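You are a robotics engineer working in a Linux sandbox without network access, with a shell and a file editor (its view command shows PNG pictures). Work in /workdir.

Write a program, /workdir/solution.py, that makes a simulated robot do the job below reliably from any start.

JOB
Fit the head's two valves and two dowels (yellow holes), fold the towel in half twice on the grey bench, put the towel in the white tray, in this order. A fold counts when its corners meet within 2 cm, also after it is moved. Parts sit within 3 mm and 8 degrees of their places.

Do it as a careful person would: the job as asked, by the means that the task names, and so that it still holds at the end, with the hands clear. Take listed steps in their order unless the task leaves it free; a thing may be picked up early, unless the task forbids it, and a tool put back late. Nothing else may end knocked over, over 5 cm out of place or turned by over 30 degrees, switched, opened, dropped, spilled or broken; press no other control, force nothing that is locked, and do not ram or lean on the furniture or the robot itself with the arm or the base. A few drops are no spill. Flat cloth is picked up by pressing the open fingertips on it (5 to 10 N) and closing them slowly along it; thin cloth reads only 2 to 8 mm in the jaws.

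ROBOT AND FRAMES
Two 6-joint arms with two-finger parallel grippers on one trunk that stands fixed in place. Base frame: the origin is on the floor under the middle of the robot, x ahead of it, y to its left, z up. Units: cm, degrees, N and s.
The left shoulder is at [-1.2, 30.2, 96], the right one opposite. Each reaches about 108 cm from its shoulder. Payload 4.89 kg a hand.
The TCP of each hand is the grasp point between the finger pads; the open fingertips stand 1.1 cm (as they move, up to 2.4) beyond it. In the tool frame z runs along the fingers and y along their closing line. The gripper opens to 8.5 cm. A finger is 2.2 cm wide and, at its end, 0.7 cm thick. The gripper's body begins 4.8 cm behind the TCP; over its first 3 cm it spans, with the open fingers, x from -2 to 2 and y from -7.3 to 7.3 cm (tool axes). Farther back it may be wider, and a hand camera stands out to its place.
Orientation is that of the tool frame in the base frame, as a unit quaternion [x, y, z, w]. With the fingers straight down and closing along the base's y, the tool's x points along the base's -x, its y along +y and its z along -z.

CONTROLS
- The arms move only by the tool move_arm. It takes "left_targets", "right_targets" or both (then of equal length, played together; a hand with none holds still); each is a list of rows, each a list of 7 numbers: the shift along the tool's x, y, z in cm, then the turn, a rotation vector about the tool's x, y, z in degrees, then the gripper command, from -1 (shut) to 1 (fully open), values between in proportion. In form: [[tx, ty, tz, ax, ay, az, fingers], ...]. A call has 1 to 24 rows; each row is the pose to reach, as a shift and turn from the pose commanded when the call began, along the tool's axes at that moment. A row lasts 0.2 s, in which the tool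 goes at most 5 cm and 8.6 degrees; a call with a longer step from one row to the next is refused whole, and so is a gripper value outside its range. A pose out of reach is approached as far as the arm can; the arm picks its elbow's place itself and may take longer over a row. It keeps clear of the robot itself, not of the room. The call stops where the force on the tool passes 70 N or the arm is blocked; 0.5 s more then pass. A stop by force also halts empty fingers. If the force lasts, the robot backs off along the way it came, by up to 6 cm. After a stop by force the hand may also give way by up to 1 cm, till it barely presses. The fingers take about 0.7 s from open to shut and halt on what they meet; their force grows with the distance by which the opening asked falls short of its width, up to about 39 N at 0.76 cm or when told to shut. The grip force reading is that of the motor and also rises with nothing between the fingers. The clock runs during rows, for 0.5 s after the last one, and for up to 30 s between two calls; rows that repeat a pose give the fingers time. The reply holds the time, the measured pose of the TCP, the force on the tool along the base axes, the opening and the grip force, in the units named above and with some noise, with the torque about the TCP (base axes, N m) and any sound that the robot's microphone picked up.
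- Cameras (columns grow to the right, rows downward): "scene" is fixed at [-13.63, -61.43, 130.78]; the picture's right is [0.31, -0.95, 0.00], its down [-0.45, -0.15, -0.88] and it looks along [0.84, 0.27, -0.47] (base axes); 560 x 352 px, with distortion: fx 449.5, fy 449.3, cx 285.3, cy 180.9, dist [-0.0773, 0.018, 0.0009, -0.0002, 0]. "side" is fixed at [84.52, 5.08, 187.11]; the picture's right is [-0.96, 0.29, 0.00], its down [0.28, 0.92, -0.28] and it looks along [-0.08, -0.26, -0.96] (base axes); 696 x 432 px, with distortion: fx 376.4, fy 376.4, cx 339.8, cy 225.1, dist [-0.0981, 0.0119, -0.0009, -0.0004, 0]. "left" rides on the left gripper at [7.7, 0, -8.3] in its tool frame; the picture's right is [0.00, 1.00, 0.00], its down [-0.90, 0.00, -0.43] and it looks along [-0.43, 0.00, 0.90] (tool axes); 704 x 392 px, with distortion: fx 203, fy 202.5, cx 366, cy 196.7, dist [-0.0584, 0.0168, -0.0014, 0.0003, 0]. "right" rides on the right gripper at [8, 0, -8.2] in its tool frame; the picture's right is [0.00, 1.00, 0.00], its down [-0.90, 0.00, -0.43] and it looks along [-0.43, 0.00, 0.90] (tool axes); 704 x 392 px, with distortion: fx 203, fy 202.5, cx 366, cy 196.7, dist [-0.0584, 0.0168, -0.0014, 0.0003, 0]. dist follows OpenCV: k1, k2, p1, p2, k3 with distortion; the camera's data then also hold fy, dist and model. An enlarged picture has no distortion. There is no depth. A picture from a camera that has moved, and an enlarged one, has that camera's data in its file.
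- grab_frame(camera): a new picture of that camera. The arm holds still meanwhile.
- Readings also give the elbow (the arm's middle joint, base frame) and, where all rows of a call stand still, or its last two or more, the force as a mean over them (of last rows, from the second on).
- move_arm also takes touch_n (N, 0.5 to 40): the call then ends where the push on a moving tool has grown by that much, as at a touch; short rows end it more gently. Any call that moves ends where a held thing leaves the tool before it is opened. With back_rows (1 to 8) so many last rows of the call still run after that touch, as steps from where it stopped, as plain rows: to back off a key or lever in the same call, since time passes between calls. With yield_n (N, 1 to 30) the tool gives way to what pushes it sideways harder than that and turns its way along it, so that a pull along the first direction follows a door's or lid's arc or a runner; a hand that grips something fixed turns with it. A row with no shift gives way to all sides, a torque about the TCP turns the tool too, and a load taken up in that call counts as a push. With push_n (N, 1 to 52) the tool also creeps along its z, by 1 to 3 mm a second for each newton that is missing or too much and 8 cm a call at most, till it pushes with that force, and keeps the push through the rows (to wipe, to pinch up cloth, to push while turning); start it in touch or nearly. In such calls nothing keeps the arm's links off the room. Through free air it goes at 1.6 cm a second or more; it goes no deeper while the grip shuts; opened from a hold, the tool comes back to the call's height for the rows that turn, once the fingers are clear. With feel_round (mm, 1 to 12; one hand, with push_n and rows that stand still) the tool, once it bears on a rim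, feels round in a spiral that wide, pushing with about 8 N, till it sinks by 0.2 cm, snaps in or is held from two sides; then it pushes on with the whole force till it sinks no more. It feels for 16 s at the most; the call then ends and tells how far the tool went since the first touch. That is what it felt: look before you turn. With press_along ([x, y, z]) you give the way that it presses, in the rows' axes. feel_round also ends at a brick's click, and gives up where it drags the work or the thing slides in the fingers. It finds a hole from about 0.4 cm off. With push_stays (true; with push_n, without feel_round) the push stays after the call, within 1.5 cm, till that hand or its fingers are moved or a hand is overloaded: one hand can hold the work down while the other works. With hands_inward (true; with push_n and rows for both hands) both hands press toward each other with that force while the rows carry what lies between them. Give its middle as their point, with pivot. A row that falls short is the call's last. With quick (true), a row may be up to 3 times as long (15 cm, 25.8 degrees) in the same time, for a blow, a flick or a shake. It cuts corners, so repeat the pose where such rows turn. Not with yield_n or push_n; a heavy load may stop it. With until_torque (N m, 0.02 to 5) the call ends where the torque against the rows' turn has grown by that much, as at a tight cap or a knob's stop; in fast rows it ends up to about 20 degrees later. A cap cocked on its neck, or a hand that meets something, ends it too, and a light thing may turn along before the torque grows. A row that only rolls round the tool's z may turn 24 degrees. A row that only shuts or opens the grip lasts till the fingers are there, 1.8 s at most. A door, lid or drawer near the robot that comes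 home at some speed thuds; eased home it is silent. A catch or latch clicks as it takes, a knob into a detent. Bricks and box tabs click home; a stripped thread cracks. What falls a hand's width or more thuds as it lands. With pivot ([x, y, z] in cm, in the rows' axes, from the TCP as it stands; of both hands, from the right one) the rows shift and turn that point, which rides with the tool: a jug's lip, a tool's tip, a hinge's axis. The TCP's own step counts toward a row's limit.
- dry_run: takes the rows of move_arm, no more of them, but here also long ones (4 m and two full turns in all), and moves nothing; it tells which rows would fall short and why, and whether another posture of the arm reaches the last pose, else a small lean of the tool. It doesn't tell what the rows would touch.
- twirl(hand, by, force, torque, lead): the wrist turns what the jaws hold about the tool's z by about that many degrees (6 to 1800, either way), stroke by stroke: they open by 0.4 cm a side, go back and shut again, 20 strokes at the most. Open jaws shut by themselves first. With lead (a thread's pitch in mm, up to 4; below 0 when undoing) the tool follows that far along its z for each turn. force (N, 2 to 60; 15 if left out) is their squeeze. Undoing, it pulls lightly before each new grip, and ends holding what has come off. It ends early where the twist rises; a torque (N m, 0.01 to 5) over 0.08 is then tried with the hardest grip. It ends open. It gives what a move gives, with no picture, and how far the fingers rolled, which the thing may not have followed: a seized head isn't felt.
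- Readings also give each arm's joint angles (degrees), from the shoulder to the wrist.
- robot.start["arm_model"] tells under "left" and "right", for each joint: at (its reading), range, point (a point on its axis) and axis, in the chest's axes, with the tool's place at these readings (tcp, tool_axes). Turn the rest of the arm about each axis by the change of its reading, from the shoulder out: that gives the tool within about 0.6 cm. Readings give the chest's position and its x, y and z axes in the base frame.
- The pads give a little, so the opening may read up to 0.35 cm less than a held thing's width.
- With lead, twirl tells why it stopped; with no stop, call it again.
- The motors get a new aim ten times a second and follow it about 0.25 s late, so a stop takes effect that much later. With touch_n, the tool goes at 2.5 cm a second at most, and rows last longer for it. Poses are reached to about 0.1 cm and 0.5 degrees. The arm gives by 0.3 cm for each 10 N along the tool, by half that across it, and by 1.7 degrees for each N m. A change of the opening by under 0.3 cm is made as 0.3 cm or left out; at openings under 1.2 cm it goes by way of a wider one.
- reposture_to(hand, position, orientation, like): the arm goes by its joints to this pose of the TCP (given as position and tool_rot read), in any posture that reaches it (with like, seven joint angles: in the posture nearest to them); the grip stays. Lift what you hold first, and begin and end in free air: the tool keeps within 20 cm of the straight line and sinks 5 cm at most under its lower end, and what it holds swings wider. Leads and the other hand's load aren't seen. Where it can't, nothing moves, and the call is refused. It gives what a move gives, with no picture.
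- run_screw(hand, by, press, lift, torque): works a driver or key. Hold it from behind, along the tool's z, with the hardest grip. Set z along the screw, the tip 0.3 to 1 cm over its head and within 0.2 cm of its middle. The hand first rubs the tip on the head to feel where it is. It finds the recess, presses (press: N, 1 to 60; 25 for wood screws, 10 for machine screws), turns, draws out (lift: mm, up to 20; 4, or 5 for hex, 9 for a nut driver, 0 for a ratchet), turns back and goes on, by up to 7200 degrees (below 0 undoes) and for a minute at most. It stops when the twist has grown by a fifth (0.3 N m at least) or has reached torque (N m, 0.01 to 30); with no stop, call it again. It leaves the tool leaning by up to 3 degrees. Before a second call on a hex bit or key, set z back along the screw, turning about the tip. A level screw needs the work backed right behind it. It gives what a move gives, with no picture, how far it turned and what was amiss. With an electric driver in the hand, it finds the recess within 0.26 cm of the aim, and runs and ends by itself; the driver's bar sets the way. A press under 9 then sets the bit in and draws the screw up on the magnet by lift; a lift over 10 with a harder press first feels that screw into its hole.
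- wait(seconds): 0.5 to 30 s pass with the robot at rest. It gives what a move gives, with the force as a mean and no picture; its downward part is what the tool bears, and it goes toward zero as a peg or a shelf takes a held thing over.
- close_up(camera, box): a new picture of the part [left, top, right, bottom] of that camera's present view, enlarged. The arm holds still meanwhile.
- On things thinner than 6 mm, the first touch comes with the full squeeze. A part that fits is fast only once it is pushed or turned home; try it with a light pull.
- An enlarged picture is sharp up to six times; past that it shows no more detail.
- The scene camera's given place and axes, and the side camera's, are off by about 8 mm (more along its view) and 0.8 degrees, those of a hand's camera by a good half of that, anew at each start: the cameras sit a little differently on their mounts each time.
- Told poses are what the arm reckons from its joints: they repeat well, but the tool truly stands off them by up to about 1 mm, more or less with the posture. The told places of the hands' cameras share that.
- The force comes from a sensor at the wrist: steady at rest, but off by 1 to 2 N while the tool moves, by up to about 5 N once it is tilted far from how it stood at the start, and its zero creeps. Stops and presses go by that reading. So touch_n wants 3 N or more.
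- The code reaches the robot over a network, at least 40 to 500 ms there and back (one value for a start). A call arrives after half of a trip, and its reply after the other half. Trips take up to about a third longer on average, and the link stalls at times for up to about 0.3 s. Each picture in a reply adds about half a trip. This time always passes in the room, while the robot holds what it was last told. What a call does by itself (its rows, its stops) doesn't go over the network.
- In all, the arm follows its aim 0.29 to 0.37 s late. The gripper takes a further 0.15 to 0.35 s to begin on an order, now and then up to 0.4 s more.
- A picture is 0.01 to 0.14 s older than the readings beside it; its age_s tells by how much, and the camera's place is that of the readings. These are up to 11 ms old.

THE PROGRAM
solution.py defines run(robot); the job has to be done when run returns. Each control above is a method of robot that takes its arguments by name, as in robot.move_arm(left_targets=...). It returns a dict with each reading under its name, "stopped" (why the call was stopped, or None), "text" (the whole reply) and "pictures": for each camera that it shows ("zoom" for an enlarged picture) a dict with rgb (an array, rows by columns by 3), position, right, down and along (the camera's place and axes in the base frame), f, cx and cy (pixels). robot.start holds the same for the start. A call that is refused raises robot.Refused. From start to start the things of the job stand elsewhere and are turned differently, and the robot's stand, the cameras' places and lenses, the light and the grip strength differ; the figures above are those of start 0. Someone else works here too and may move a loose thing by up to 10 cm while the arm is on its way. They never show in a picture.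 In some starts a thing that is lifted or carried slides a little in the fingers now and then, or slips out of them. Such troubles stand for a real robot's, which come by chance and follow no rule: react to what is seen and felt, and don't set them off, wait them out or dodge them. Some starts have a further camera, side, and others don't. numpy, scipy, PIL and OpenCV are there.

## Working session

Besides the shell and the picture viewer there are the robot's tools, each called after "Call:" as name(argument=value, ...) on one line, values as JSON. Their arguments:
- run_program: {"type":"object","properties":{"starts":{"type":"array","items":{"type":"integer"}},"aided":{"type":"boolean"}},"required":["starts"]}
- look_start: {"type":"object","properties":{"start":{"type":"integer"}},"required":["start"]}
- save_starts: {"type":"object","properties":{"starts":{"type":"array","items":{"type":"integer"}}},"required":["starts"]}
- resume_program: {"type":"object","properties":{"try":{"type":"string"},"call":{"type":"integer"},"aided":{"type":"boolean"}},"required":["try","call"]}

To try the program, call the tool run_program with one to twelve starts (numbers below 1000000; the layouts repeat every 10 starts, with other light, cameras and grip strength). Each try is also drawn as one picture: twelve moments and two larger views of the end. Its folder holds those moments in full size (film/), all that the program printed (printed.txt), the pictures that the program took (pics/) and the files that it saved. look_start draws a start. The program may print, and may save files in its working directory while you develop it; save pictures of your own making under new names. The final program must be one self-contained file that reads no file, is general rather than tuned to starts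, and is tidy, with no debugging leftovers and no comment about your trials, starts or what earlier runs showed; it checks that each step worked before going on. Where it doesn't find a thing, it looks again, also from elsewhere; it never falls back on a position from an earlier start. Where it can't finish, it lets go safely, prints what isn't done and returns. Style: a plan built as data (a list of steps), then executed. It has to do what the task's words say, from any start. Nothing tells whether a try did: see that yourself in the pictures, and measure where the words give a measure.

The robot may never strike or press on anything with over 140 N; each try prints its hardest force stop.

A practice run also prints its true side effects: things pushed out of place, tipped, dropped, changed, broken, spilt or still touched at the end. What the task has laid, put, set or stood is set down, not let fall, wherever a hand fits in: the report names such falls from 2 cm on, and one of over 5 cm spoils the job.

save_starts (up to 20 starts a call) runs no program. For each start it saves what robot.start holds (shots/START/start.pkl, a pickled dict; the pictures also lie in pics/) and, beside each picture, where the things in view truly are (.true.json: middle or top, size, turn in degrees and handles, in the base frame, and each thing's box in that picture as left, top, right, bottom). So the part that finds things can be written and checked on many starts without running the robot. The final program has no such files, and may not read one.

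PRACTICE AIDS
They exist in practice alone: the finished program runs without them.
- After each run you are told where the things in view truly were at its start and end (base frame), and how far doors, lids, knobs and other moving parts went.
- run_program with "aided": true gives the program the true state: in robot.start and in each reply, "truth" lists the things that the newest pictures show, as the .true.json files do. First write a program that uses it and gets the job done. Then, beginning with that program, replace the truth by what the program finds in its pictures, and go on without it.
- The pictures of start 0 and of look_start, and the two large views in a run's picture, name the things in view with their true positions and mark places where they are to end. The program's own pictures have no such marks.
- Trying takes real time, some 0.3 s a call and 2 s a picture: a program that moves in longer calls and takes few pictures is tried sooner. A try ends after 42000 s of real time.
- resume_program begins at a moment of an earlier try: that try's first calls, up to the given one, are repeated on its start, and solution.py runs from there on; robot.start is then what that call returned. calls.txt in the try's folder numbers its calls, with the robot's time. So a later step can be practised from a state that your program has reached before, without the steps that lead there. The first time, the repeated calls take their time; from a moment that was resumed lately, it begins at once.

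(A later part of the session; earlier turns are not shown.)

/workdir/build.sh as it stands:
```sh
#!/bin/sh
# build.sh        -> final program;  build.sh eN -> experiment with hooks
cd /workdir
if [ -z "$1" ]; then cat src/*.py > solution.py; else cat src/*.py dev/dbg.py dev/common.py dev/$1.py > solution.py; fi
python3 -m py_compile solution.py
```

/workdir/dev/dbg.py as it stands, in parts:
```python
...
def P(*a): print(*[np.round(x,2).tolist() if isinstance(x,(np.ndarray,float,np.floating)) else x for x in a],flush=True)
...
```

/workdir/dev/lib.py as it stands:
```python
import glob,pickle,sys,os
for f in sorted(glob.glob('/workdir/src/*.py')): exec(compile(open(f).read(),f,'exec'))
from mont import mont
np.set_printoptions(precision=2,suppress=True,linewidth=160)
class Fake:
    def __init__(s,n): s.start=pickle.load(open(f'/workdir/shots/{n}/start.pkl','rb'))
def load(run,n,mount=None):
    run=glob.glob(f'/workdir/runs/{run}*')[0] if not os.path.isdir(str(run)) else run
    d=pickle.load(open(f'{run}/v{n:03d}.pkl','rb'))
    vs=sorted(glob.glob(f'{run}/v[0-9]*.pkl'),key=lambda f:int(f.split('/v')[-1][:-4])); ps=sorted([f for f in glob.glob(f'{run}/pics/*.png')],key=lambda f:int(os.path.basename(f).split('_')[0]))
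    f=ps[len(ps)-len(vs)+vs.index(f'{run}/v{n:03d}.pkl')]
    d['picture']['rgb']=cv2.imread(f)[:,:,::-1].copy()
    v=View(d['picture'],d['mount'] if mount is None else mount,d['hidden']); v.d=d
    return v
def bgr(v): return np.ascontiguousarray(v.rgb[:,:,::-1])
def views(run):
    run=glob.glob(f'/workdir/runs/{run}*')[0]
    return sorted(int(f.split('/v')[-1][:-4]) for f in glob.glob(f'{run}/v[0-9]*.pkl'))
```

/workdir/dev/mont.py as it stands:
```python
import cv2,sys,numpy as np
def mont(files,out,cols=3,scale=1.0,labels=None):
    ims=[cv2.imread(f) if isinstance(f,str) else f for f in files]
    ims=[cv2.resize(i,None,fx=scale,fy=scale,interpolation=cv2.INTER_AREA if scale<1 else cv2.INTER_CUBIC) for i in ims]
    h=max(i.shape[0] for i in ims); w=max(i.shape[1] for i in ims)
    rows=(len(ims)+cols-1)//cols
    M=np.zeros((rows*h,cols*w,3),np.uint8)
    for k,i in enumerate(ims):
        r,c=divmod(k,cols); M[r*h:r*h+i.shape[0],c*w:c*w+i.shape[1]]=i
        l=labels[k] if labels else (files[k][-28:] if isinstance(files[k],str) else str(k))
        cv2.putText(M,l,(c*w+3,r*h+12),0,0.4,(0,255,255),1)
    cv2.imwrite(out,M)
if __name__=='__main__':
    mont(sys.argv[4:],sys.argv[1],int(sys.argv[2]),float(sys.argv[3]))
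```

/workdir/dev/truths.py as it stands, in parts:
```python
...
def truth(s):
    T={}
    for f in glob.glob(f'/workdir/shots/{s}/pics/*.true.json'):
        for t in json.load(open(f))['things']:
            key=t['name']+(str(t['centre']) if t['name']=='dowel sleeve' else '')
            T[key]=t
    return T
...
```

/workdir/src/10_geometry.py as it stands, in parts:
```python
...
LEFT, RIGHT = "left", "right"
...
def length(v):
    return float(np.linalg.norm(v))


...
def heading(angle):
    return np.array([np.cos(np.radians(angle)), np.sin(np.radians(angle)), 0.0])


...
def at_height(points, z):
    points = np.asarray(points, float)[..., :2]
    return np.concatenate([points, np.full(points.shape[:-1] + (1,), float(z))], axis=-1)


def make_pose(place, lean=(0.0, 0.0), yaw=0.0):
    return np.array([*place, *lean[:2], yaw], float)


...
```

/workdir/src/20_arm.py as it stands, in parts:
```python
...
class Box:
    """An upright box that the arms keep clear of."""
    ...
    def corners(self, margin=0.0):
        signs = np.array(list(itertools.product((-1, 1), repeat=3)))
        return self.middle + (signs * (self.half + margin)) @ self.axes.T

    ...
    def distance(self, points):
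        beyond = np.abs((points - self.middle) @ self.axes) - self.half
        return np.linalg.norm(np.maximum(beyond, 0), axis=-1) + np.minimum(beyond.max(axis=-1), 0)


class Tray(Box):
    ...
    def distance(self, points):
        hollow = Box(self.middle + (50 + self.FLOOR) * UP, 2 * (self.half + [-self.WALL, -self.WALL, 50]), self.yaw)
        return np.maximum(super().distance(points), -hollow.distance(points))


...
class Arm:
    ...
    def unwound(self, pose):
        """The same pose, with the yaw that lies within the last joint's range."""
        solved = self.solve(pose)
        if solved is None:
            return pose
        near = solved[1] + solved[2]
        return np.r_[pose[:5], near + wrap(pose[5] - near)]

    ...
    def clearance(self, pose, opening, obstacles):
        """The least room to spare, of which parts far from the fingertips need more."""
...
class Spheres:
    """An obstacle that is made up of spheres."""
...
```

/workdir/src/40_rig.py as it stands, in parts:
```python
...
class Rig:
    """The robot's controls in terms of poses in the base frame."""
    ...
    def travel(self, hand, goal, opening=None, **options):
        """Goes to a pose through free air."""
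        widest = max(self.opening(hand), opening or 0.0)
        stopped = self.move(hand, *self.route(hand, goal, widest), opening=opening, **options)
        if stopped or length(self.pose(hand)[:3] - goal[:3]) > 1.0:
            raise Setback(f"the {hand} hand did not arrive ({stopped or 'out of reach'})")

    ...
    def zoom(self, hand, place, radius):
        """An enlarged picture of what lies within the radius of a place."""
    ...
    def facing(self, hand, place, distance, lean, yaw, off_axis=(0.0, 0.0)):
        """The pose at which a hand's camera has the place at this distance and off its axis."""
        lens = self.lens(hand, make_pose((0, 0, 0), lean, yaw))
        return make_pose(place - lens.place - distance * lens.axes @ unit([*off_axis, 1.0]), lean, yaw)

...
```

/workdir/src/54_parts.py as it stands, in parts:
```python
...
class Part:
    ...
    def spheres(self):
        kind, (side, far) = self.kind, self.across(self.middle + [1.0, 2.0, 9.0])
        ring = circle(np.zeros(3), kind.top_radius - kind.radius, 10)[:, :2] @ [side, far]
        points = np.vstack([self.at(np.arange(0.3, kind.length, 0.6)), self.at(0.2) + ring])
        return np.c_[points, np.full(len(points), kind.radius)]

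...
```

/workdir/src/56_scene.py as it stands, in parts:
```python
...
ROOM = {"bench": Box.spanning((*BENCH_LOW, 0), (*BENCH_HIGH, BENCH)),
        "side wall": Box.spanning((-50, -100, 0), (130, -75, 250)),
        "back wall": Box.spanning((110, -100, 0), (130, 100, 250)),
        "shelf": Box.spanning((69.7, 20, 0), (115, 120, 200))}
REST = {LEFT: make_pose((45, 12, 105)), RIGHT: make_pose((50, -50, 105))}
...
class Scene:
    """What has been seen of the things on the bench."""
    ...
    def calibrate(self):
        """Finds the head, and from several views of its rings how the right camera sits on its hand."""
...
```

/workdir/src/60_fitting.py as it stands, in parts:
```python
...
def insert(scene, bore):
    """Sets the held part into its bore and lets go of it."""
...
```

View /tmp/m.png

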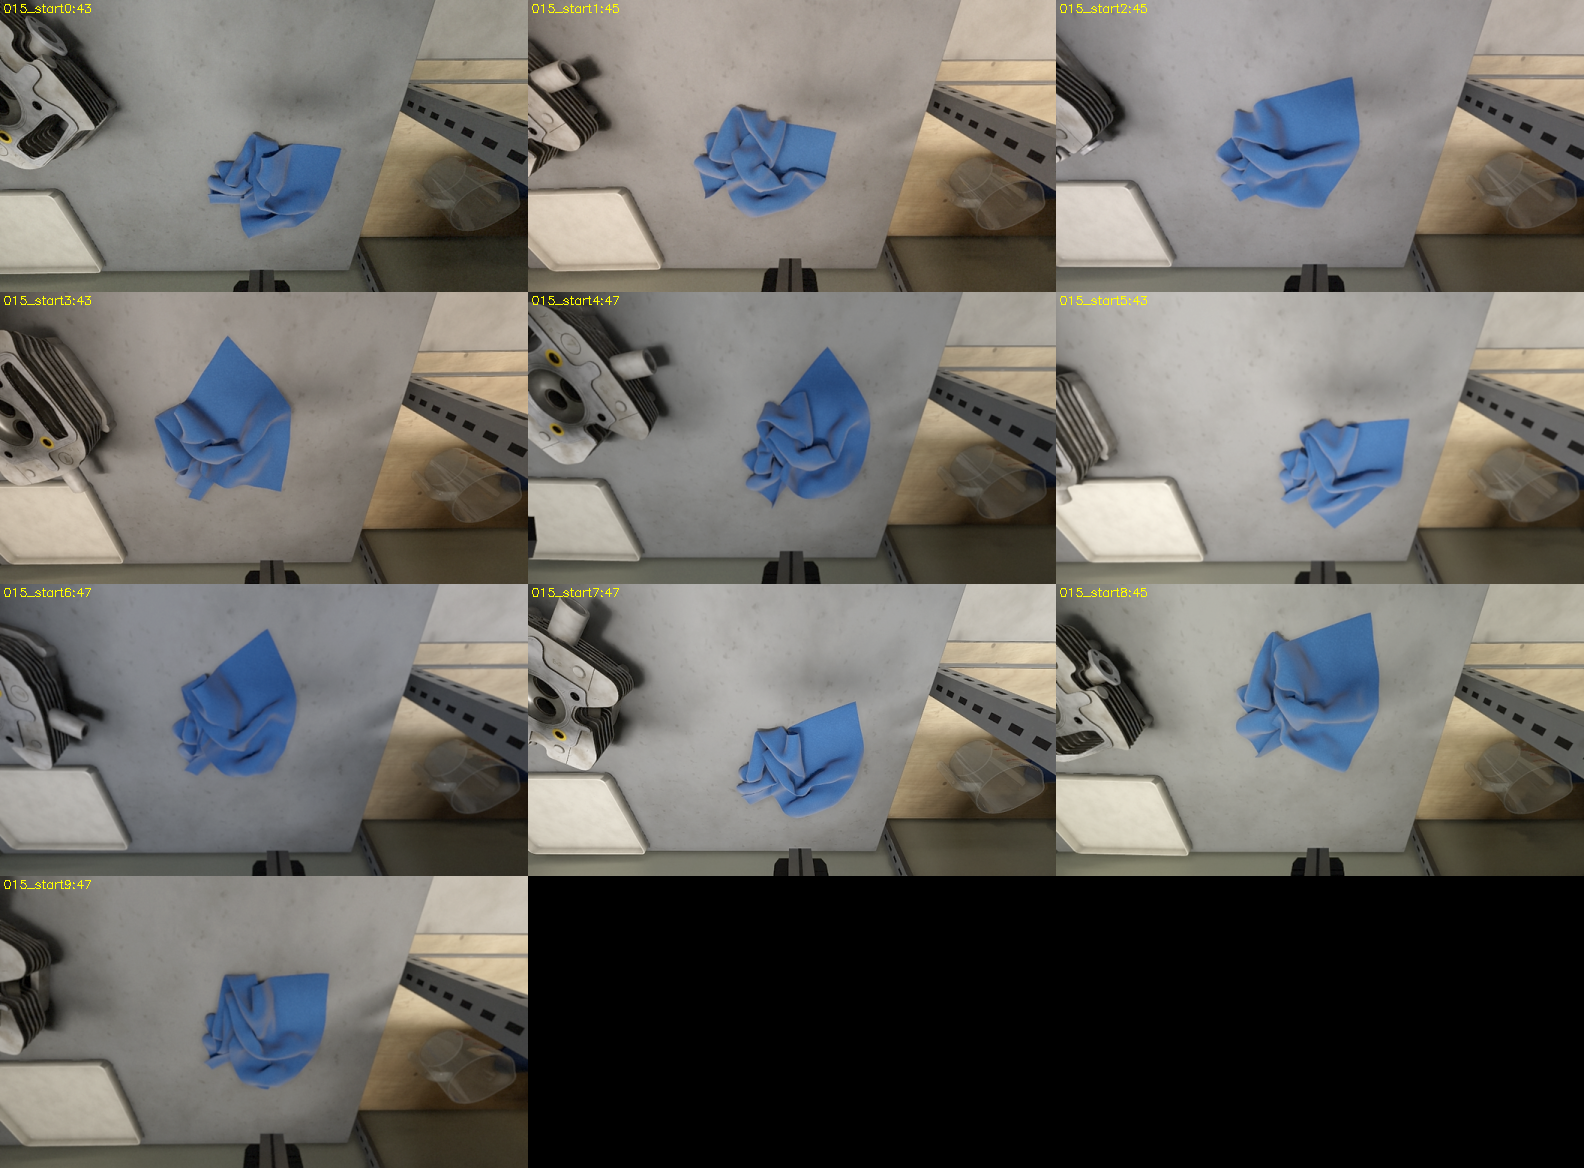

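```bash
cd /workdir/dev && cat e7.py; echo ------; cat e8.py | head -40; echo -----; cat e12.py; grep -i -B1 -A3 "other arm" ../runs/014*/printed.txt | cut -c1-400; python3 - <<'E'
from lib import *
import time
rig=Rig(Fake(3)); rig.obstacles.update(ROOM)
def gap(l,r):
    a=rig.arms[LEFT].spheres(rig.arms[LEFT].unwound(np.array(l,float)),0); b=rig.arms[RIGHT].spheres(rig.arms[RIGHT].unwound(np.array(r,float)),0)
    d=np.linalg.norm(a[:,None,:3]-b[None,:,:3],axis=2)-a[:,None,3]-b[None,:,3]; i,j=np.unravel_index(d.argmin(),d.shape)
    return d.min().round(1),i,j,len(a)
print(gap((62,5,113,14,-14,-45),(87,5,113,32,0,0)))
print(gap((67,4,78,28,0,0),(83,3,78,2,0,0)))
print(gap((70,2,118,15,10,-60),(87,-15,118,30,5,-60)))
t=time.time()
for k in range(200): rig.arms[LEFT].clearance(np.array((70,2,118,15,10,-60.)),0,list(ROOM.values()))
print((time.time()-t)/200)
E
```

```text
def run(robot):
    t0=time.time()
    rig=resumed(robot); rig.look('side'); C=towel(rig); K=np.array(tru(rig,'towel')[0]['corners']); P(K)
    nl=K[np.argmax(-K[:,0]+K[:,1])]; nr=K[np.argmax(-K[:,0]-K[:,1])]; fl=C[0]; fr=C[2]
    u=unit(at_height(fl-nl,0)); v=cross(UP,u); yaw=bearing(u)
    rig.travel(LEFT,make_pose((55,8,82),(25,0),0))
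    pinch0(rig,RIGHT,fl-2.0*u-3.0*v,yaw,12*u,rows=4); rig.look(RIGHT); towel(rig)
    rig.shift(RIGHT,-1.2*UP,step=1)
    P([rig.clearance(LEFT,make_pose(at_height(nl+2*u-3*v,77),l*u,yaw),4,('bench',)) for l in (25,30,35,40,45)])
    pinch0(rig,LEFT,nl+2.5*u-3.0*v,yaw+ (0 if 0 else -180),40*u,rows=4); rig.look(LEFT); towel(rig)
    def pair(k,z,l,r): return {LEFT:make_pose(at_height((1-k)*(nl-3*v)+k*(nr+3*v)+2.5*u,z),l*u,yaw-180),RIGHT:make_pose(at_height((1-k)*(fl-3*v)+k*(fr+3*v)-2*u,z),r*u,yaw)}
    go(rig,pair(0.2,81,40,10),pair(0.5,85,40,5),step=1.5); rig.look(RIGHT); towel(rig)
    go(rig,pair(0.8,82,40,0),pair(1,75,40,0),step=1.5); rig.look(RIGHT); towel(rig)
    rig.play({h:[rig.pose(h)]*2 for h in (LEFT,RIGHT)},{h:[3,3] for h in (LEFT,RIGHT)})
    go(rig,pair(1.02,85,40,0),step=1.5); rig.look(RIGHT); towel(rig); P(tru(rig,'towel')[0]['corners'])
    rig.travel(LEFT,make_pose((45,20,95),(20,0),-90))
    rig.travel(RIGHT,rig.facing(RIGHT,np.array([74,-14,73]),28,(-15,0),0),opening=8.5)
    rig.zoom(RIGHT,np.array([74,-14,73]),13); towel(rig)
    P(time.time()-t0)
------
def test(rig,name,at,close_dir,o,push,rows=4,pitch=0):
    yaw=wrap(bearing(close_dir)-90)
    if abs(yaw)>90: yaw=wrap(yaw+180)
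    g=make_pose(at_height(at,74-tip_retreat(o)),pitch*heading(yaw),yaw); h=RIGHT
    rig.travel(h,shifted(g,4*UP),opening=o)
    rig.move(h,g,shifted(g,-1.5*UP),step=0.4,touch_n=4)
    rig.stand(h,3,push_n=push); z=rig.pose(h)[2]+tip_retreat(o)
    o1=rig.grip(h,0,rows,push_n=push); f=rig.force(h); z1=rig.pose(h)[2]
    rig.shift(h,4*UP,step=1); P(name,'z',z,z1,'o',o1,rig.opening(h),f,rig.state['time_s'])
    rig.zoom(LEFT,at+2*UP,6); towel(rig)
    rig.shift(h,-3.5*UP,step=1); rig.grip(h,o); rig.shift(h,5*UP); rig.look(RIGHT); return towel(rig)
def run(robot):
    t0=time.time()
    rig=resumed(robot); rig.look('side'); C=towel(rig); K=np.array(tru(rig,'towel')[0]['corners'])
    nl=K[np.argmax(-K[:,0]+K[:,1])]; fl=C[0]
    u=unit(at_height(fl-nl,0)); v=cross(UP,u)
    rig.travel(LEFT,make_pose((55,5,82),(60,-10),-170),opening=8.5)
    C=test(rig,'E',C[0]-2.5*unit(u+v),u-v,6,7)
    C=test(rig,'A',C[2]-1.5*u+2.5*v,u,4,7)
    C=test(rig,'C',(C[0]+C[1])/2-2*u,v,8,10)
    C=test(rig,'D',C[0]-2*u-3*v,v,4,25)
    C=test(rig,'B',C[2]-2.5*u+2.5*v,u,7,7)
    P(time.time()-t0)
-----
def run(robot):
    t0=time.time()
    rig=resumed(robot)
    def pair(y,z,r,x=74.5,w=24.5,dy=0): return {LEFT:make_pose((x-w/2,y-dy,z),(14,-14),-45),RIGHT:make_pose((x+w/2,y+dy,z),(r,0),0)}
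    go(rig,pair(5,113,32),step=1.5); towel(rig)
    go(rig,pair(0,109,30),pair(-22,88,8),step=1.5)
    rig.look(RIGHT); rig.look(LEFT); C=towel(rig)
    m=(C[0]+C[1])/2
    go(rig,pair(m[1]-12,85,10,m[0]),step=1.5); C=towel(rig); m=(C[0]+C[1])/2; dy=(C[1,1]-C[0,1])*0.42
    go(rig,pair(m[1]-3,75,12,m[0],dy=dy),step=1.5); rig.look(RIGHT); rig.look(LEFT); towel(rig)
    rig.play({h:[rig.pose(h)]*2 for h in (LEFT,RIGHT)},{h:[4,4] for h in (LEFT,RIGHT)})
    go(rig,pair(m[1]-2,84,16,m[0],dy=dy),step=1.5)
    rig.look('side'); C=towel(rig); K=np.array(tru(rig,'towel')[0]['corners']); P(K,rig.ncall)
    nl=(C[0]+C[3])/2; nr=K[np.argmax(-K[:,0]-K[:,1])]
    v=unit(at_height(nl-nr,0)); u=cross(v,UP); yaw=bearing(u); dl=unit(v-u); dr=unit(-v-u)
    rig.travel(LEFT,make_pose((55,10,82),(0,0),-45))
    pinch1(rig,RIGHT,nr-2.6*dr,yaw+45,5.5,slide=-0.5*dr,rows=6); rig.look(RIGHT); C=towel(rig); nl=(C[0]+C[3])/2
    rig.shift(RIGHT,-1.2*UP,step=1)
    pinch1(rig,LEFT,nl-2.6*dl,yaw-45,5.5,-12*dl,slide=-0.5*dl,rows=6); rig.look(LEFT); towel(rig)
    w=length((rig.pose(LEFT)-rig.pose(RIGHT))[:2]); P('w',w)
    def pair(x,z,l,y=-11,dx=0): return {LEFT:make_pose((x+dx,y+w/2,z),(l,-10),-45),RIGHT:make_pose((x-dx,y-w/2,z),(l/2,0),45)}
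    go(rig,pair(64,88,8),pair(64,104,8),step=1.5); rig.look('side'); towel(rig)
    go(rig,pair(69,99,12),pair(84,85,25),step=1.5); rig.look(RIGHT); rig.look(LEFT); C=towel(rig)
    m=(C[1]+C[2])/2
    go(rig,pair(m[0]+9,83,14),step=1.5); C=towel(rig); m=(C[1]+C[2])/2
    go(rig,pair(m[0]+2.5,75.5,8,m[1]-1.8-w/2),step=1.5); towel(rig)
    rig.play({h:[rig.pose(h)]*2 for h in (LEFT,RIGHT)},{h:[4.5,4.5] for h in (LEFT,RIGHT)}); towel(rig)
    go(rig,pair(m[0]+2,84,8,m[1]-1.8-w/2),step=1.5); towel(rig); P(tru(rig,'towel')[0]['corners'])
    rig.travel(LEFT,make_pose((52,-3,84),(60,-10),-170),opening=8.5)
    rig.zoom(LEFT,np.array([74,-11,73]),10)
    rig.travel(RIGHT,rig.facing(RIGHT,np.array([74,-11,73]),28,(-15,0),0),opening=8.5)
    rig.zoom(RIGHT,np.array([74,-11,73]),13); towel(rig)
    P(time.time()-t0)
  clear [8.8, 7.7]
   [1] None {'right hand out of reach, approached as far as the arm can': 'row 18 (row 18: the arm would meet the other arm; short by 0.9 cm and 3.0 degrees)'}
 1 50.7 [62.23, 5.22, 113.08, 13.95, -13.58, -44.7] F [0.3, 0.5, -0.3] o 0.2 7.3
 1 50.7 [86.54, 3.88, 112.87, 31.68, -0.36, -2.98] F [-1.9, -2.3, -1.8] o 0.24 15.6
towel [[62.4, 6.6, 73.7], [90.4, 3.2, 75.9], [88.2, 4.5, 112.3], [60.4, 7.2, 113.5]] 0.1 114.5
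--
  clear [10.16, 8.46]
   [2] None {'left hand out of reach, approached as far as the arm can': 'row 4 (row 4: the arm would meet the other arm; short by 0.8 cm and 0.0 degrees)'}
Traceback (most recent call last):
(np.float64(-1.9), np.int64(6), np.int64(67), 68)
(np.float64(3.8), np.int64(5), np.int64(7), 68)
(np.float64(4.2), np.int64(5), np.int64(8), 68)
0.00020179390907287597
```

```bash
cd /workdir/dev && ls ../runs/008_start3 ../runs/008_start3/pics ../runs/008_start3/film; cat pk.py; cat ../runs/008_start3/printed.txt | cut -c1-220
```

```text
../runs/008_start3:
calls.txt
film
film.png
pics
printed.txt
solution.py
v004.pkl
v006.pkl
v007.pkl
v008.pkl
v011.pkl
v013.pkl
v014.pkl

../runs/008_start3/film:
00_0s.png
01_9s.png
02_21s.png
03_21s.png
04_28s.png
05_37s.png
06_42s.png
07_48s.png
08_55s.png
09_55s.png
10_60s.png
11_65s.png

../runs/008_start3/pics:
026_left.json
026_left.png
027_right.json
027_right.png
033_side.json
033_side.png
035_side.json
035_side.png
036_right.json
036_right.png
037_left.json
037_left.png
041_right.json
041_right.png
043_right.json
043_right.png
044_left.json
044_left.png
import pickle,sys,cv2
sys.path.insert(0,'/workdir/dev')
from mont import mont
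d=sys.argv[1]
ims=[pickle.load(open(f'{d}/{n}.pkl','rb'))['rgb'][:,:,::-1].copy() for n in sys.argv[4:]]
mont(ims,'/tmp/m.png',int(sys.argv[2]),float(sys.argv[3]),sys.argv[4:])
  clear [1.94, 23.14]
 1 48.1 [83.97, 4.54, 112.09, 30.04, 20.39, -89.83] F [-1.9, -1.2, 0.1] o 0.2 7.4
 1 48.1 [83.96, -20.49, 112.03, 24.83, -0.64, -89.92] F [-1.4, -0.2, -1.5] o 0.24 15.8
  clear [3.11, 26.25]
  clear [9.98, 12.59]
 3 54.7 [57.05, 4.27, 87.03, 0.11, 20.12, -90.16] F [-0.5, -0.2, 0.2] o 0.2 7.7
 3 54.7 [56.97, -20.18, 86.96, 0.16, 0.0, -90.0] F [0.3, -0.6, 0.1] o 0.24 15.1
towel [[82.8, 6.9, 73.1], [82.4, -22.3, 73.1], [57.8, -21.5, 85.7], [57.1, 6.0, 89.0]] 0.64 89.0
  clear [3.98, 7.81]
  clear [3.63, 1.65]
 5 59.5 [80.53, 4.51, 74.9, -0.02, 29.66, -89.92] F [-1.4, -0.1, 0.5] o 0.2 7.7
 5 59.5 [80.6, -19.94, 74.96, 0.0, 0.0, -89.84] F [-0.2, 0.0, 0.0] o 0.24 15.3
towel [[85.0, 6.6, 73.1], [82.6, -22.6, 73.1], [81.9, -21.4, 74.4], [80.6, 5.9, 77.1]] 0.48 77.1
  clear [3.64, 0.95]
 9 60.6 [80.62, 4.57, 74.3, -0.33, 30.0, -90.0] F [-1.4, -0.5, 0.8] o 0.2 7.8
 9 60.6 [80.62, -19.95, 74.15, 0.16, 0.0, -89.84] F [0.0, -0.3, 0.2] o 0.24 15.4
towel [[85.3, 6.6, 73.1], [82.6, -22.6, 73.1], [82.8, -21.2, 73.3], [82.1, 7.0, 76.2]] 0.49 76.2
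  clear [-100.0, 5.15]
 12 64.3 [81.54, 4.54, 83.94, 0.25, 30.23, -90.0] F [-1.1, -0.1, 0.2] o 3.0 0.1
 12 64.3 [81.54, -19.98, 83.98, 0.24, -0.08, -89.84] F [0.2, -0.3, 0.0] o 2.95 0.0
towel [[85.3, 6.6, 73.1], [82.6, -22.6, 73.1], [82.8, -21.2, 73.3], [85.3, 7.5, 73.3]] 0.49 74.9
86.2
```

```bash
cd /workdir/dev && python3 mont.py /tmp/m.png 3 0.7 ../runs/008_start3/pics/0{26,27,36,37,41,43,44}_*.png ../runs/008_start3/film/07_48s.png ../runs/008_start3/film/08_55s.png
```

```text
(no output)
```

View /tmp/m.png

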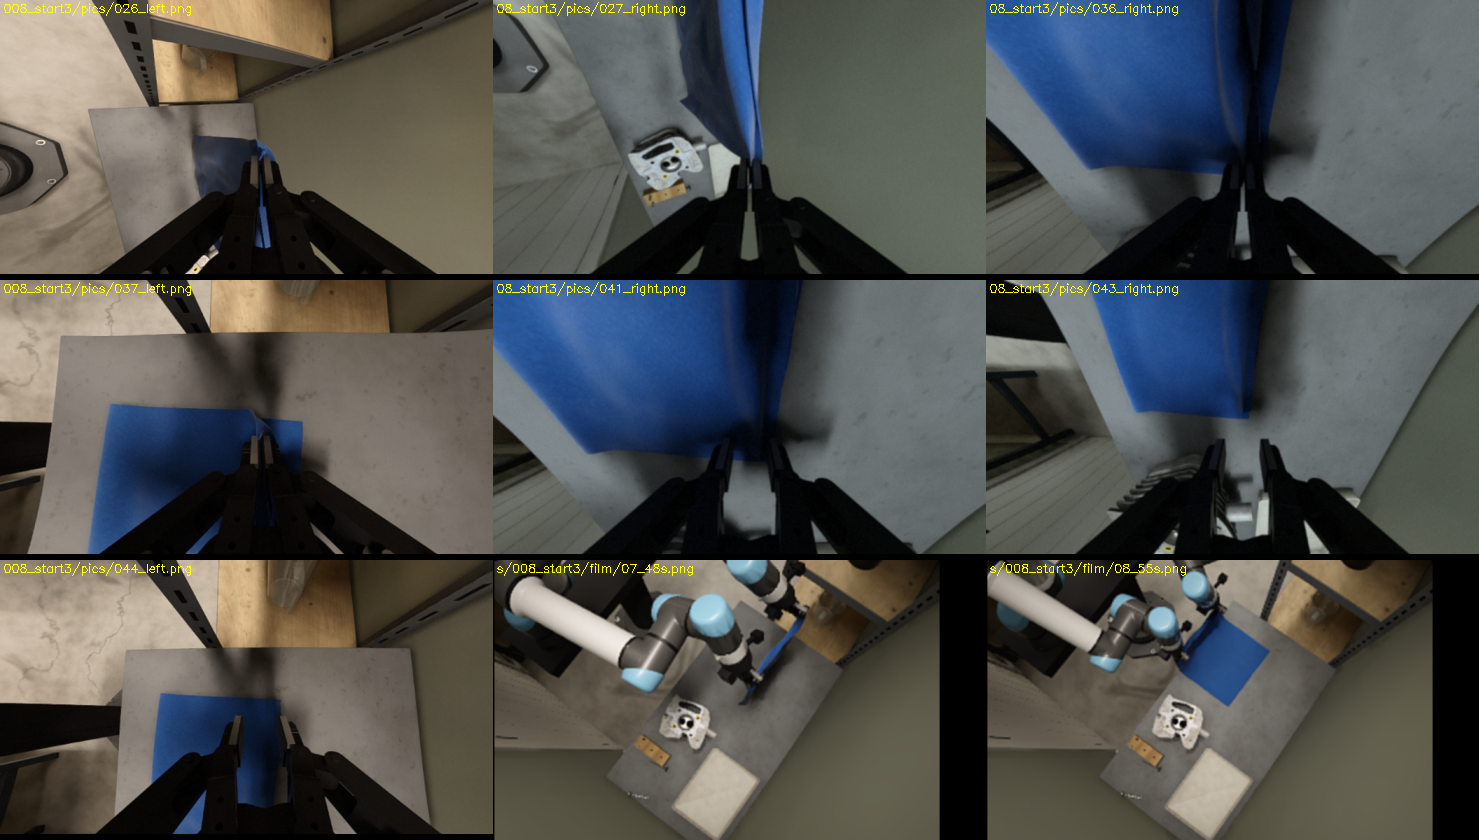

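```bash
cd /workdir/dev && cat truths.py | head -20; python3 - <<'E'
from lib import *
import json
for s in range(10):
    T={}
    for f in glob.glob(f'/workdir/shots/{s}/**/*.true.json',recursive=True):
        d=json.load(open(f))
        for t in (d if isinstance(d,list) else d.get('things',d)): T[t['name']]=t
    t=T['scraped cylinder head']; b=Box(t['centre'],t['size'],t['yaw']); c=b.corners()[::2]
    w=T['towel']
    print(s,np.round(t['centre'][:2]),'top corner',c[c[:,1].argmax()][:2].round(0),'tray',np.round([v for k,v in T.items() if 'tray' in k][0]['centre'][:2]),[v for k,v in T.items() if 'tray' in k][0]['yaw'],np.round(w['own_corners'])[2:,:2].tolist())
print(w)
E
```

```text
import json,glob,pickle,sys
def truth(s):
    T={}
    for f in glob.glob(f'/workdir/shots/{s}/pics/*.true.json'):
        for t in json.load(open(f))['things']:
            key=t['name']+(str(t['centre']) if t['name']=='dowel sleeve' else '')
            T[key]=t
    return T
if __name__=='__main__':
  for s in map(int,sys.argv[1:]):
    T=truth(s); d=pickle.load(open(f'/workdir/shots/{s}/start.pkl','rb'))
    print('==',s,'L',d['left_position'],d['left_tool_rot'],'R',d['right_position'],d['right_tool_rot'],d['chest position'], {c:(p['rgb'].shape[:2],p['f']) for c,p in d['pictures'].items()})
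    for k in sorted(T):
        t=T[k]
        print('  ',t['name'],{a:b for a,b in t.items() if a not in('name','box','foot_top_z','corners')})Traceback (most recent call last):
  File "<stdin>", line 10, in <module>
KeyError: 'centre'
```

```bash
cd /workdir/dev && python3 - <<'E'
from lib import *
from truths import truth
for s in range(10):
    T=truth(s)
    t=T['scraped cylinder head']; b=Box(t['centre'],t['size'],t['yaw']); c=b.corners()[::2]
    w=T['towel']; tr=[v for k,v in T.items() if 'tray' in k][0]
    print(s,np.round(t['centre'][:2]),'top corner',c[c[:,1].argmax()][:2].round(0),np.round(w['own_corners'])[2:,:2].tolist(),tr.get('yaw'))
print(w,tr)
E
```

```text
0 [ 70. -38.] top corner [ 70. -24.] [[96.0, -8.0], [78.0, 9.0]] -89.0
1 [ 69. -43.] top corner [ 71. -29.] [[88.0, -14.0], [75.0, 3.0]] -88.0
2 [ 68. -44.] top corner [ 73. -32.] [[90.0, -6.0], [68.0, 0.0]] -90.0
3 [ 73. -38.] top corner [ 80. -26.] [[88.0, -2.0], [63.0, -10.0]] -90.0
4 [ 69. -33.] top corner [ 72. -19.] [[86.0, 2.0], [65.0, 0.0]] -91.0
5 [ 76. -48.] top corner [ 65. -39.] [[98.0, -2.0], [75.0, 10.0]] -90.0
6 [ 70. -42.] top corner [ 64. -29.] [[84.0, -6.0], [63.0, -5.0]] -91.0
7 [ 69. -37.] top corner [ 65. -24.] [[92.0, -3.0], [73.0, 5.0]] -90.0
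8 [ 71. -43.] top corner [ 76. -30.] [[86.0, -1.0], [62.0, 2.0]] -92.0
9 [ 68. -43.] top corner [ 62. -30.] [[92.0, -4.0], [71.0, 5.0]] -89.0
{'name': 'towel', 'centre': [79.3, -6.9, 74.7], 'corners': [[88.6, 1.8, 73.6], [70.6, 5.3, 73.1], [70.6, -10.9, 73.8], [86.8, -14.9, 74.5]], 'top_z': 79.3, 'own_corners': [[78.3, -9.4, 73.1], [84.6, -16.0, 75.9], [92.5, -3.9, 73.1], [70.6, 5.3, 73.1]], 'lies_open': 0.31, 'box': [334, 240, 420, 303]} {'name': 'white tray', 'top': [96.1, -48.6, 73.4], 'size': [26.8, 20.2], 'yaw': -89.0}
```

```bash
cd /workdir/dev && cat > /tmp/f.py <<'E'
import sys; sys.path.insert(0,'/workdir/dev')
from lib import *
from truths import truth
rig=Rig(Fake(3)); rig.obstacles.update(ROOM)
t=truth(4)['scraped cylinder head']; rig.obstacles['head']=Box(t['centre'],(17.8,17.8,10),t['yaw'])
things=list(rig.obstacles.values())
LEANS=[np.array(l,float) for l in itertools.product(range(-40,51,8),range(-48,49,8)) if length(l)<=52]
def options(h,place,yaw,level,o=0):
    arm=rig.arms[h]; out=[]
    for l in ([p*heading(yaw)[:2]+r*heading(yaw+90)[:2] for p in range(-40,41,4) for r in (0,)] if level else LEANS):
        p=arm.unwound(make_pose(place,l,yaw))
        if arm.clearance(p,o,things)>0.6 and arm.clearance(p,o,things[1:])>1.0: out.append((length(l),p,arm.spheres(p,o)))
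    return out
def best(beta,c,z,w,level,cams=(0,180),tw=135):
    s=1 if heading(beta+90)@heading(110)>0 else -1
    O=[]
    for h,k in ((LEFT,s),(RIGHT,-s)):
        O.append([o for f in cams for o in options(h,at_height(c,z)+k*w/2*heading(beta+90),beta+k*tw-180+f,level,5 if level else 0)])
    for a,b in sorted(itertools.product(*O),key=lambda ab:ab[0][0]**2+ab[1][0]**2):
        if (Spheres(a[2]).distance(b[2][:,:3])-b[2][:,3]).min()>1.5: return '%2d/%2d'%(a[0],b[0])
    return '  -  '
if __name__=='__main__':
  for w,half,H in ((25.5,19.7,112),(16,14.6,102)):
    for c in ((74,-4),(80,-6)):
        print('w',w,'packet centre',c,' hang | turn | release | pinch(out) pinch(any)')
        for beta in range(-180,180,30):
            b=heading(beta)[:2]; e=np.array(c)-(half/2-2)*b; t=np.array(c)+(half/2+5)*b
            print('%4d'%beta,best(beta,e,H,w,0,(0,)),best(beta,t,86,w,0,(0,)),best(beta,e,76,w,0,(0,)),'|',best(beta,e,76,w,1,(0,)),best(beta,e,76,w,1),'| side',best(beta,e,76,w,1,tw=90),'| back',best(beta,e,76,w,1,tw=180))
E
time python3 /tmp/f.py
```

```text
w 25.5 packet centre (74, -4)  hang | turn | release | pinch(out) pinch(any)
-180 40/ 8  0/ 0 32/ 8 | 40/ 0 40/ 0 | side 36/ 8 | back 36/ 0
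-150 28/16  0/ 0 28/ 0 | 36/ 8 36/ 8 | side   -   | back 20/ 0
-120   -    0/ 8  0/48 |   -    0/ 4 | side  0/ 4 | back  0/ 3
 -90  0/28  0/ 0  0/ 8 |  0/ 4  0/ 4 | side  0/ 4 | back  0/ 8
 -60 40/ 8 25/ 0 32/ 8 | 32/ 8 32/ 8 | side   -   | back   -  
 -30 22/ 0 35/ 0 22/ 0 | 36/ 0 36/ 0 | side 31/ 4 | back   -  
   0  0/ 0 40/ 0  0/ 8 |  0/23  0/23 | side  0/ 0 | back  0/16
  30  0/ 0 46/11  0/22 |  0/ 8  0/ 8 | side   -   | back   -  
  60  0/ 0 17/17  0/ 0 |  0/ 0  0/ 0 | side  0/ 0 | back  0/ 0
  90  0/17  0/17  0/ 0 |  0/ 0  0/ 0 | side  0/ 0 | back  0/ 0
 120   -   48/ 0   -   |   -     -   | side   -   | back   -  
 150 35/ 0  8/ 0 28/32 |   -     -   | side   -   | back   -  
w 25.5 packet centre (80, -6)  hang | turn | release | pinch(out) pinch(any)
-180 40/11  0/ 0 35/ 8 | 36/ 0 36/ 0 | side   -   | back   -  
-150 32/24  0/ 0 32/ 8 |   -     -   | side   -   | back 40/ 4
-120   -    0/ 0   -   |   -     -   | side 12/20 | back 24/15
 -90  8/33  0/ 0  8/16 |  4/16  4/16 | side  8/16 | back  4/36
 -60 45/48 50/ 0 35/17 |   -     -   | side   -   | back   -  
 -30 32/ 0 48/ 0 32/ 0 |   -     -   | side 36/ 8 | back   -  
   0 11/ 0 45/ 8 11/22 |   -     -   | side   -   | back   -  
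  30  0/ 0 46/22  0/ 8 |  0/ 8  0/ 8 | side   -   | back  0/ 0
  60  0/11 28/28  0/ 0 |  0/ 0  0/ 0 | side  0/ 0 | back  0/ 0
  90  8/28  8/25  0/ 0 |  0/ 0  0/ 0 | side  0/ 0 | back  0/ 0
 120   -   48/ 8   -   |   -     -   | side   -   | back   -  
 150 50/ 0 17/ 0 35/ 8 |   -     -   | side   -   | back   -  
w 16 packet centre (74, -4)  hang | turn | release | pinch(out) pinch(any)
-180 28/ 8  0/ 0 28/ 8 | 24/ 8 23/ 8 | side 24/20 | back 32/ 0
-150 16/ 0  0/ 0 16/ 0 |   -     -   | side 32/32 | back 20/ 0
-120  8/48  0/16  8/43 |   -   12/ 0 | side  7/ 0 | back 32/ 7
 -90 11/11 11/ 8  8/ 8 | 11/ 4 11/ 4 | side  8/ 8 | back  8/12
 -60 28/ 0 17/ 0 28/ 0 | 20/28 20/28 | side 28/28 | back   -  
 -30 16/ 0 17/ 8 16/ 0 | 24/16 24/16 | side 20/20 | back 16/ 3
   0  8/ 0 28/16  8/ 0 |  4/ 0  4/ 0 | side 16/ 0 | back  8/12
  30  0/ 0 32/ 8  0/ 0 |  0/ 0  0/ 0 | side  0/ 0 | back  8/12
  60  8/ 0 16/ 8  8/ 0 |  0/ 8  0/ 8 | side  4/ 4 | back  8/11
  90 11/ 8  8/ 8  8/ 8 |  4/16  4/16 | side  8/ 8 | back 12/ 8
 120 40/48 32/17 17/24 |   -     -   | side  8/ 8 | back   -  
 150 25/ 8  0/ 0 16/11 | 32/ 8 32/ 8 | side   -   | back   -  
w 16 packet centre (80, -6)  hang | turn | release | pinch(out) pinch(any)
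-180 22/ 8  8/ 0 22/ 8 | 24/12 23/12 | side   -   | back   -  
-150 22/17  0/ 0 22/ 8 |   -     -   | side   -   | back 32/ 0
-120   -    0/11 16/40 |   -     -   | side 24/ 0 | back 16/36
 -90 16/17 11/ 8 16/ 8 | 16/ 4 16/ 4 | side 20/ 4 | back  8/28
 -60 22/22 32/16 22/22 | 24/28 24/28 | side 28/32 | back   -  
 -30 22/16 32/11 22/17 | 24/16 24/16 | side 20/31 | back 32/ 0
   0 17/ 0 35/ 8 17/ 0 | 24/ 0 24/ 0 | side   -   | back 20/ 4
  30  8/ 0 35/32  8/ 0 | 12/ 0 12/ 0 | side  8/ 8 | back 12/16
  60  0/ 8 32/17  0/ 8 |  0/ 8  0/ 8 | side  4/ 4 | back  4/15
  90  8/16 11/11  8/ 8 | 12/12 12/12 | side  8/ 8 | back 12/12
 120   -   40/32   -   |   -     -   | side   -   | back   -  
 150 25/ 8 16/ 0 25/ 8 | 24/ 4 24/ 4 | side   -   | back   -  
real	0m21.733s
user	0m21.697s
sys	0m0.045s
```

```bash
cd /workdir
cat > dev/e22.py <<'E'
def run(robot):
    rig=Rig(robot); scene=Scene(rig)
    rig.travel(LEFT,REST[LEFT]); scene.calibrate()
    c=np.array([79,-5,73.])
    for lean,yaw in (((25,5),0),((-15,10),0),((5,-18),0)):
        try:
            rig.travel(RIGHT,rig.facing(RIGHT,c,44,lean,yaw,(0,-0.3))); rig.zoom(RIGHT,c,22)
        except Setback as e: P(e)
    pickle.dump((scene.head.holes,rig.mounts[RIGHT]),open('cal.pkl','wb'))
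E
./build.sh e22
```

```text
(no output)
```

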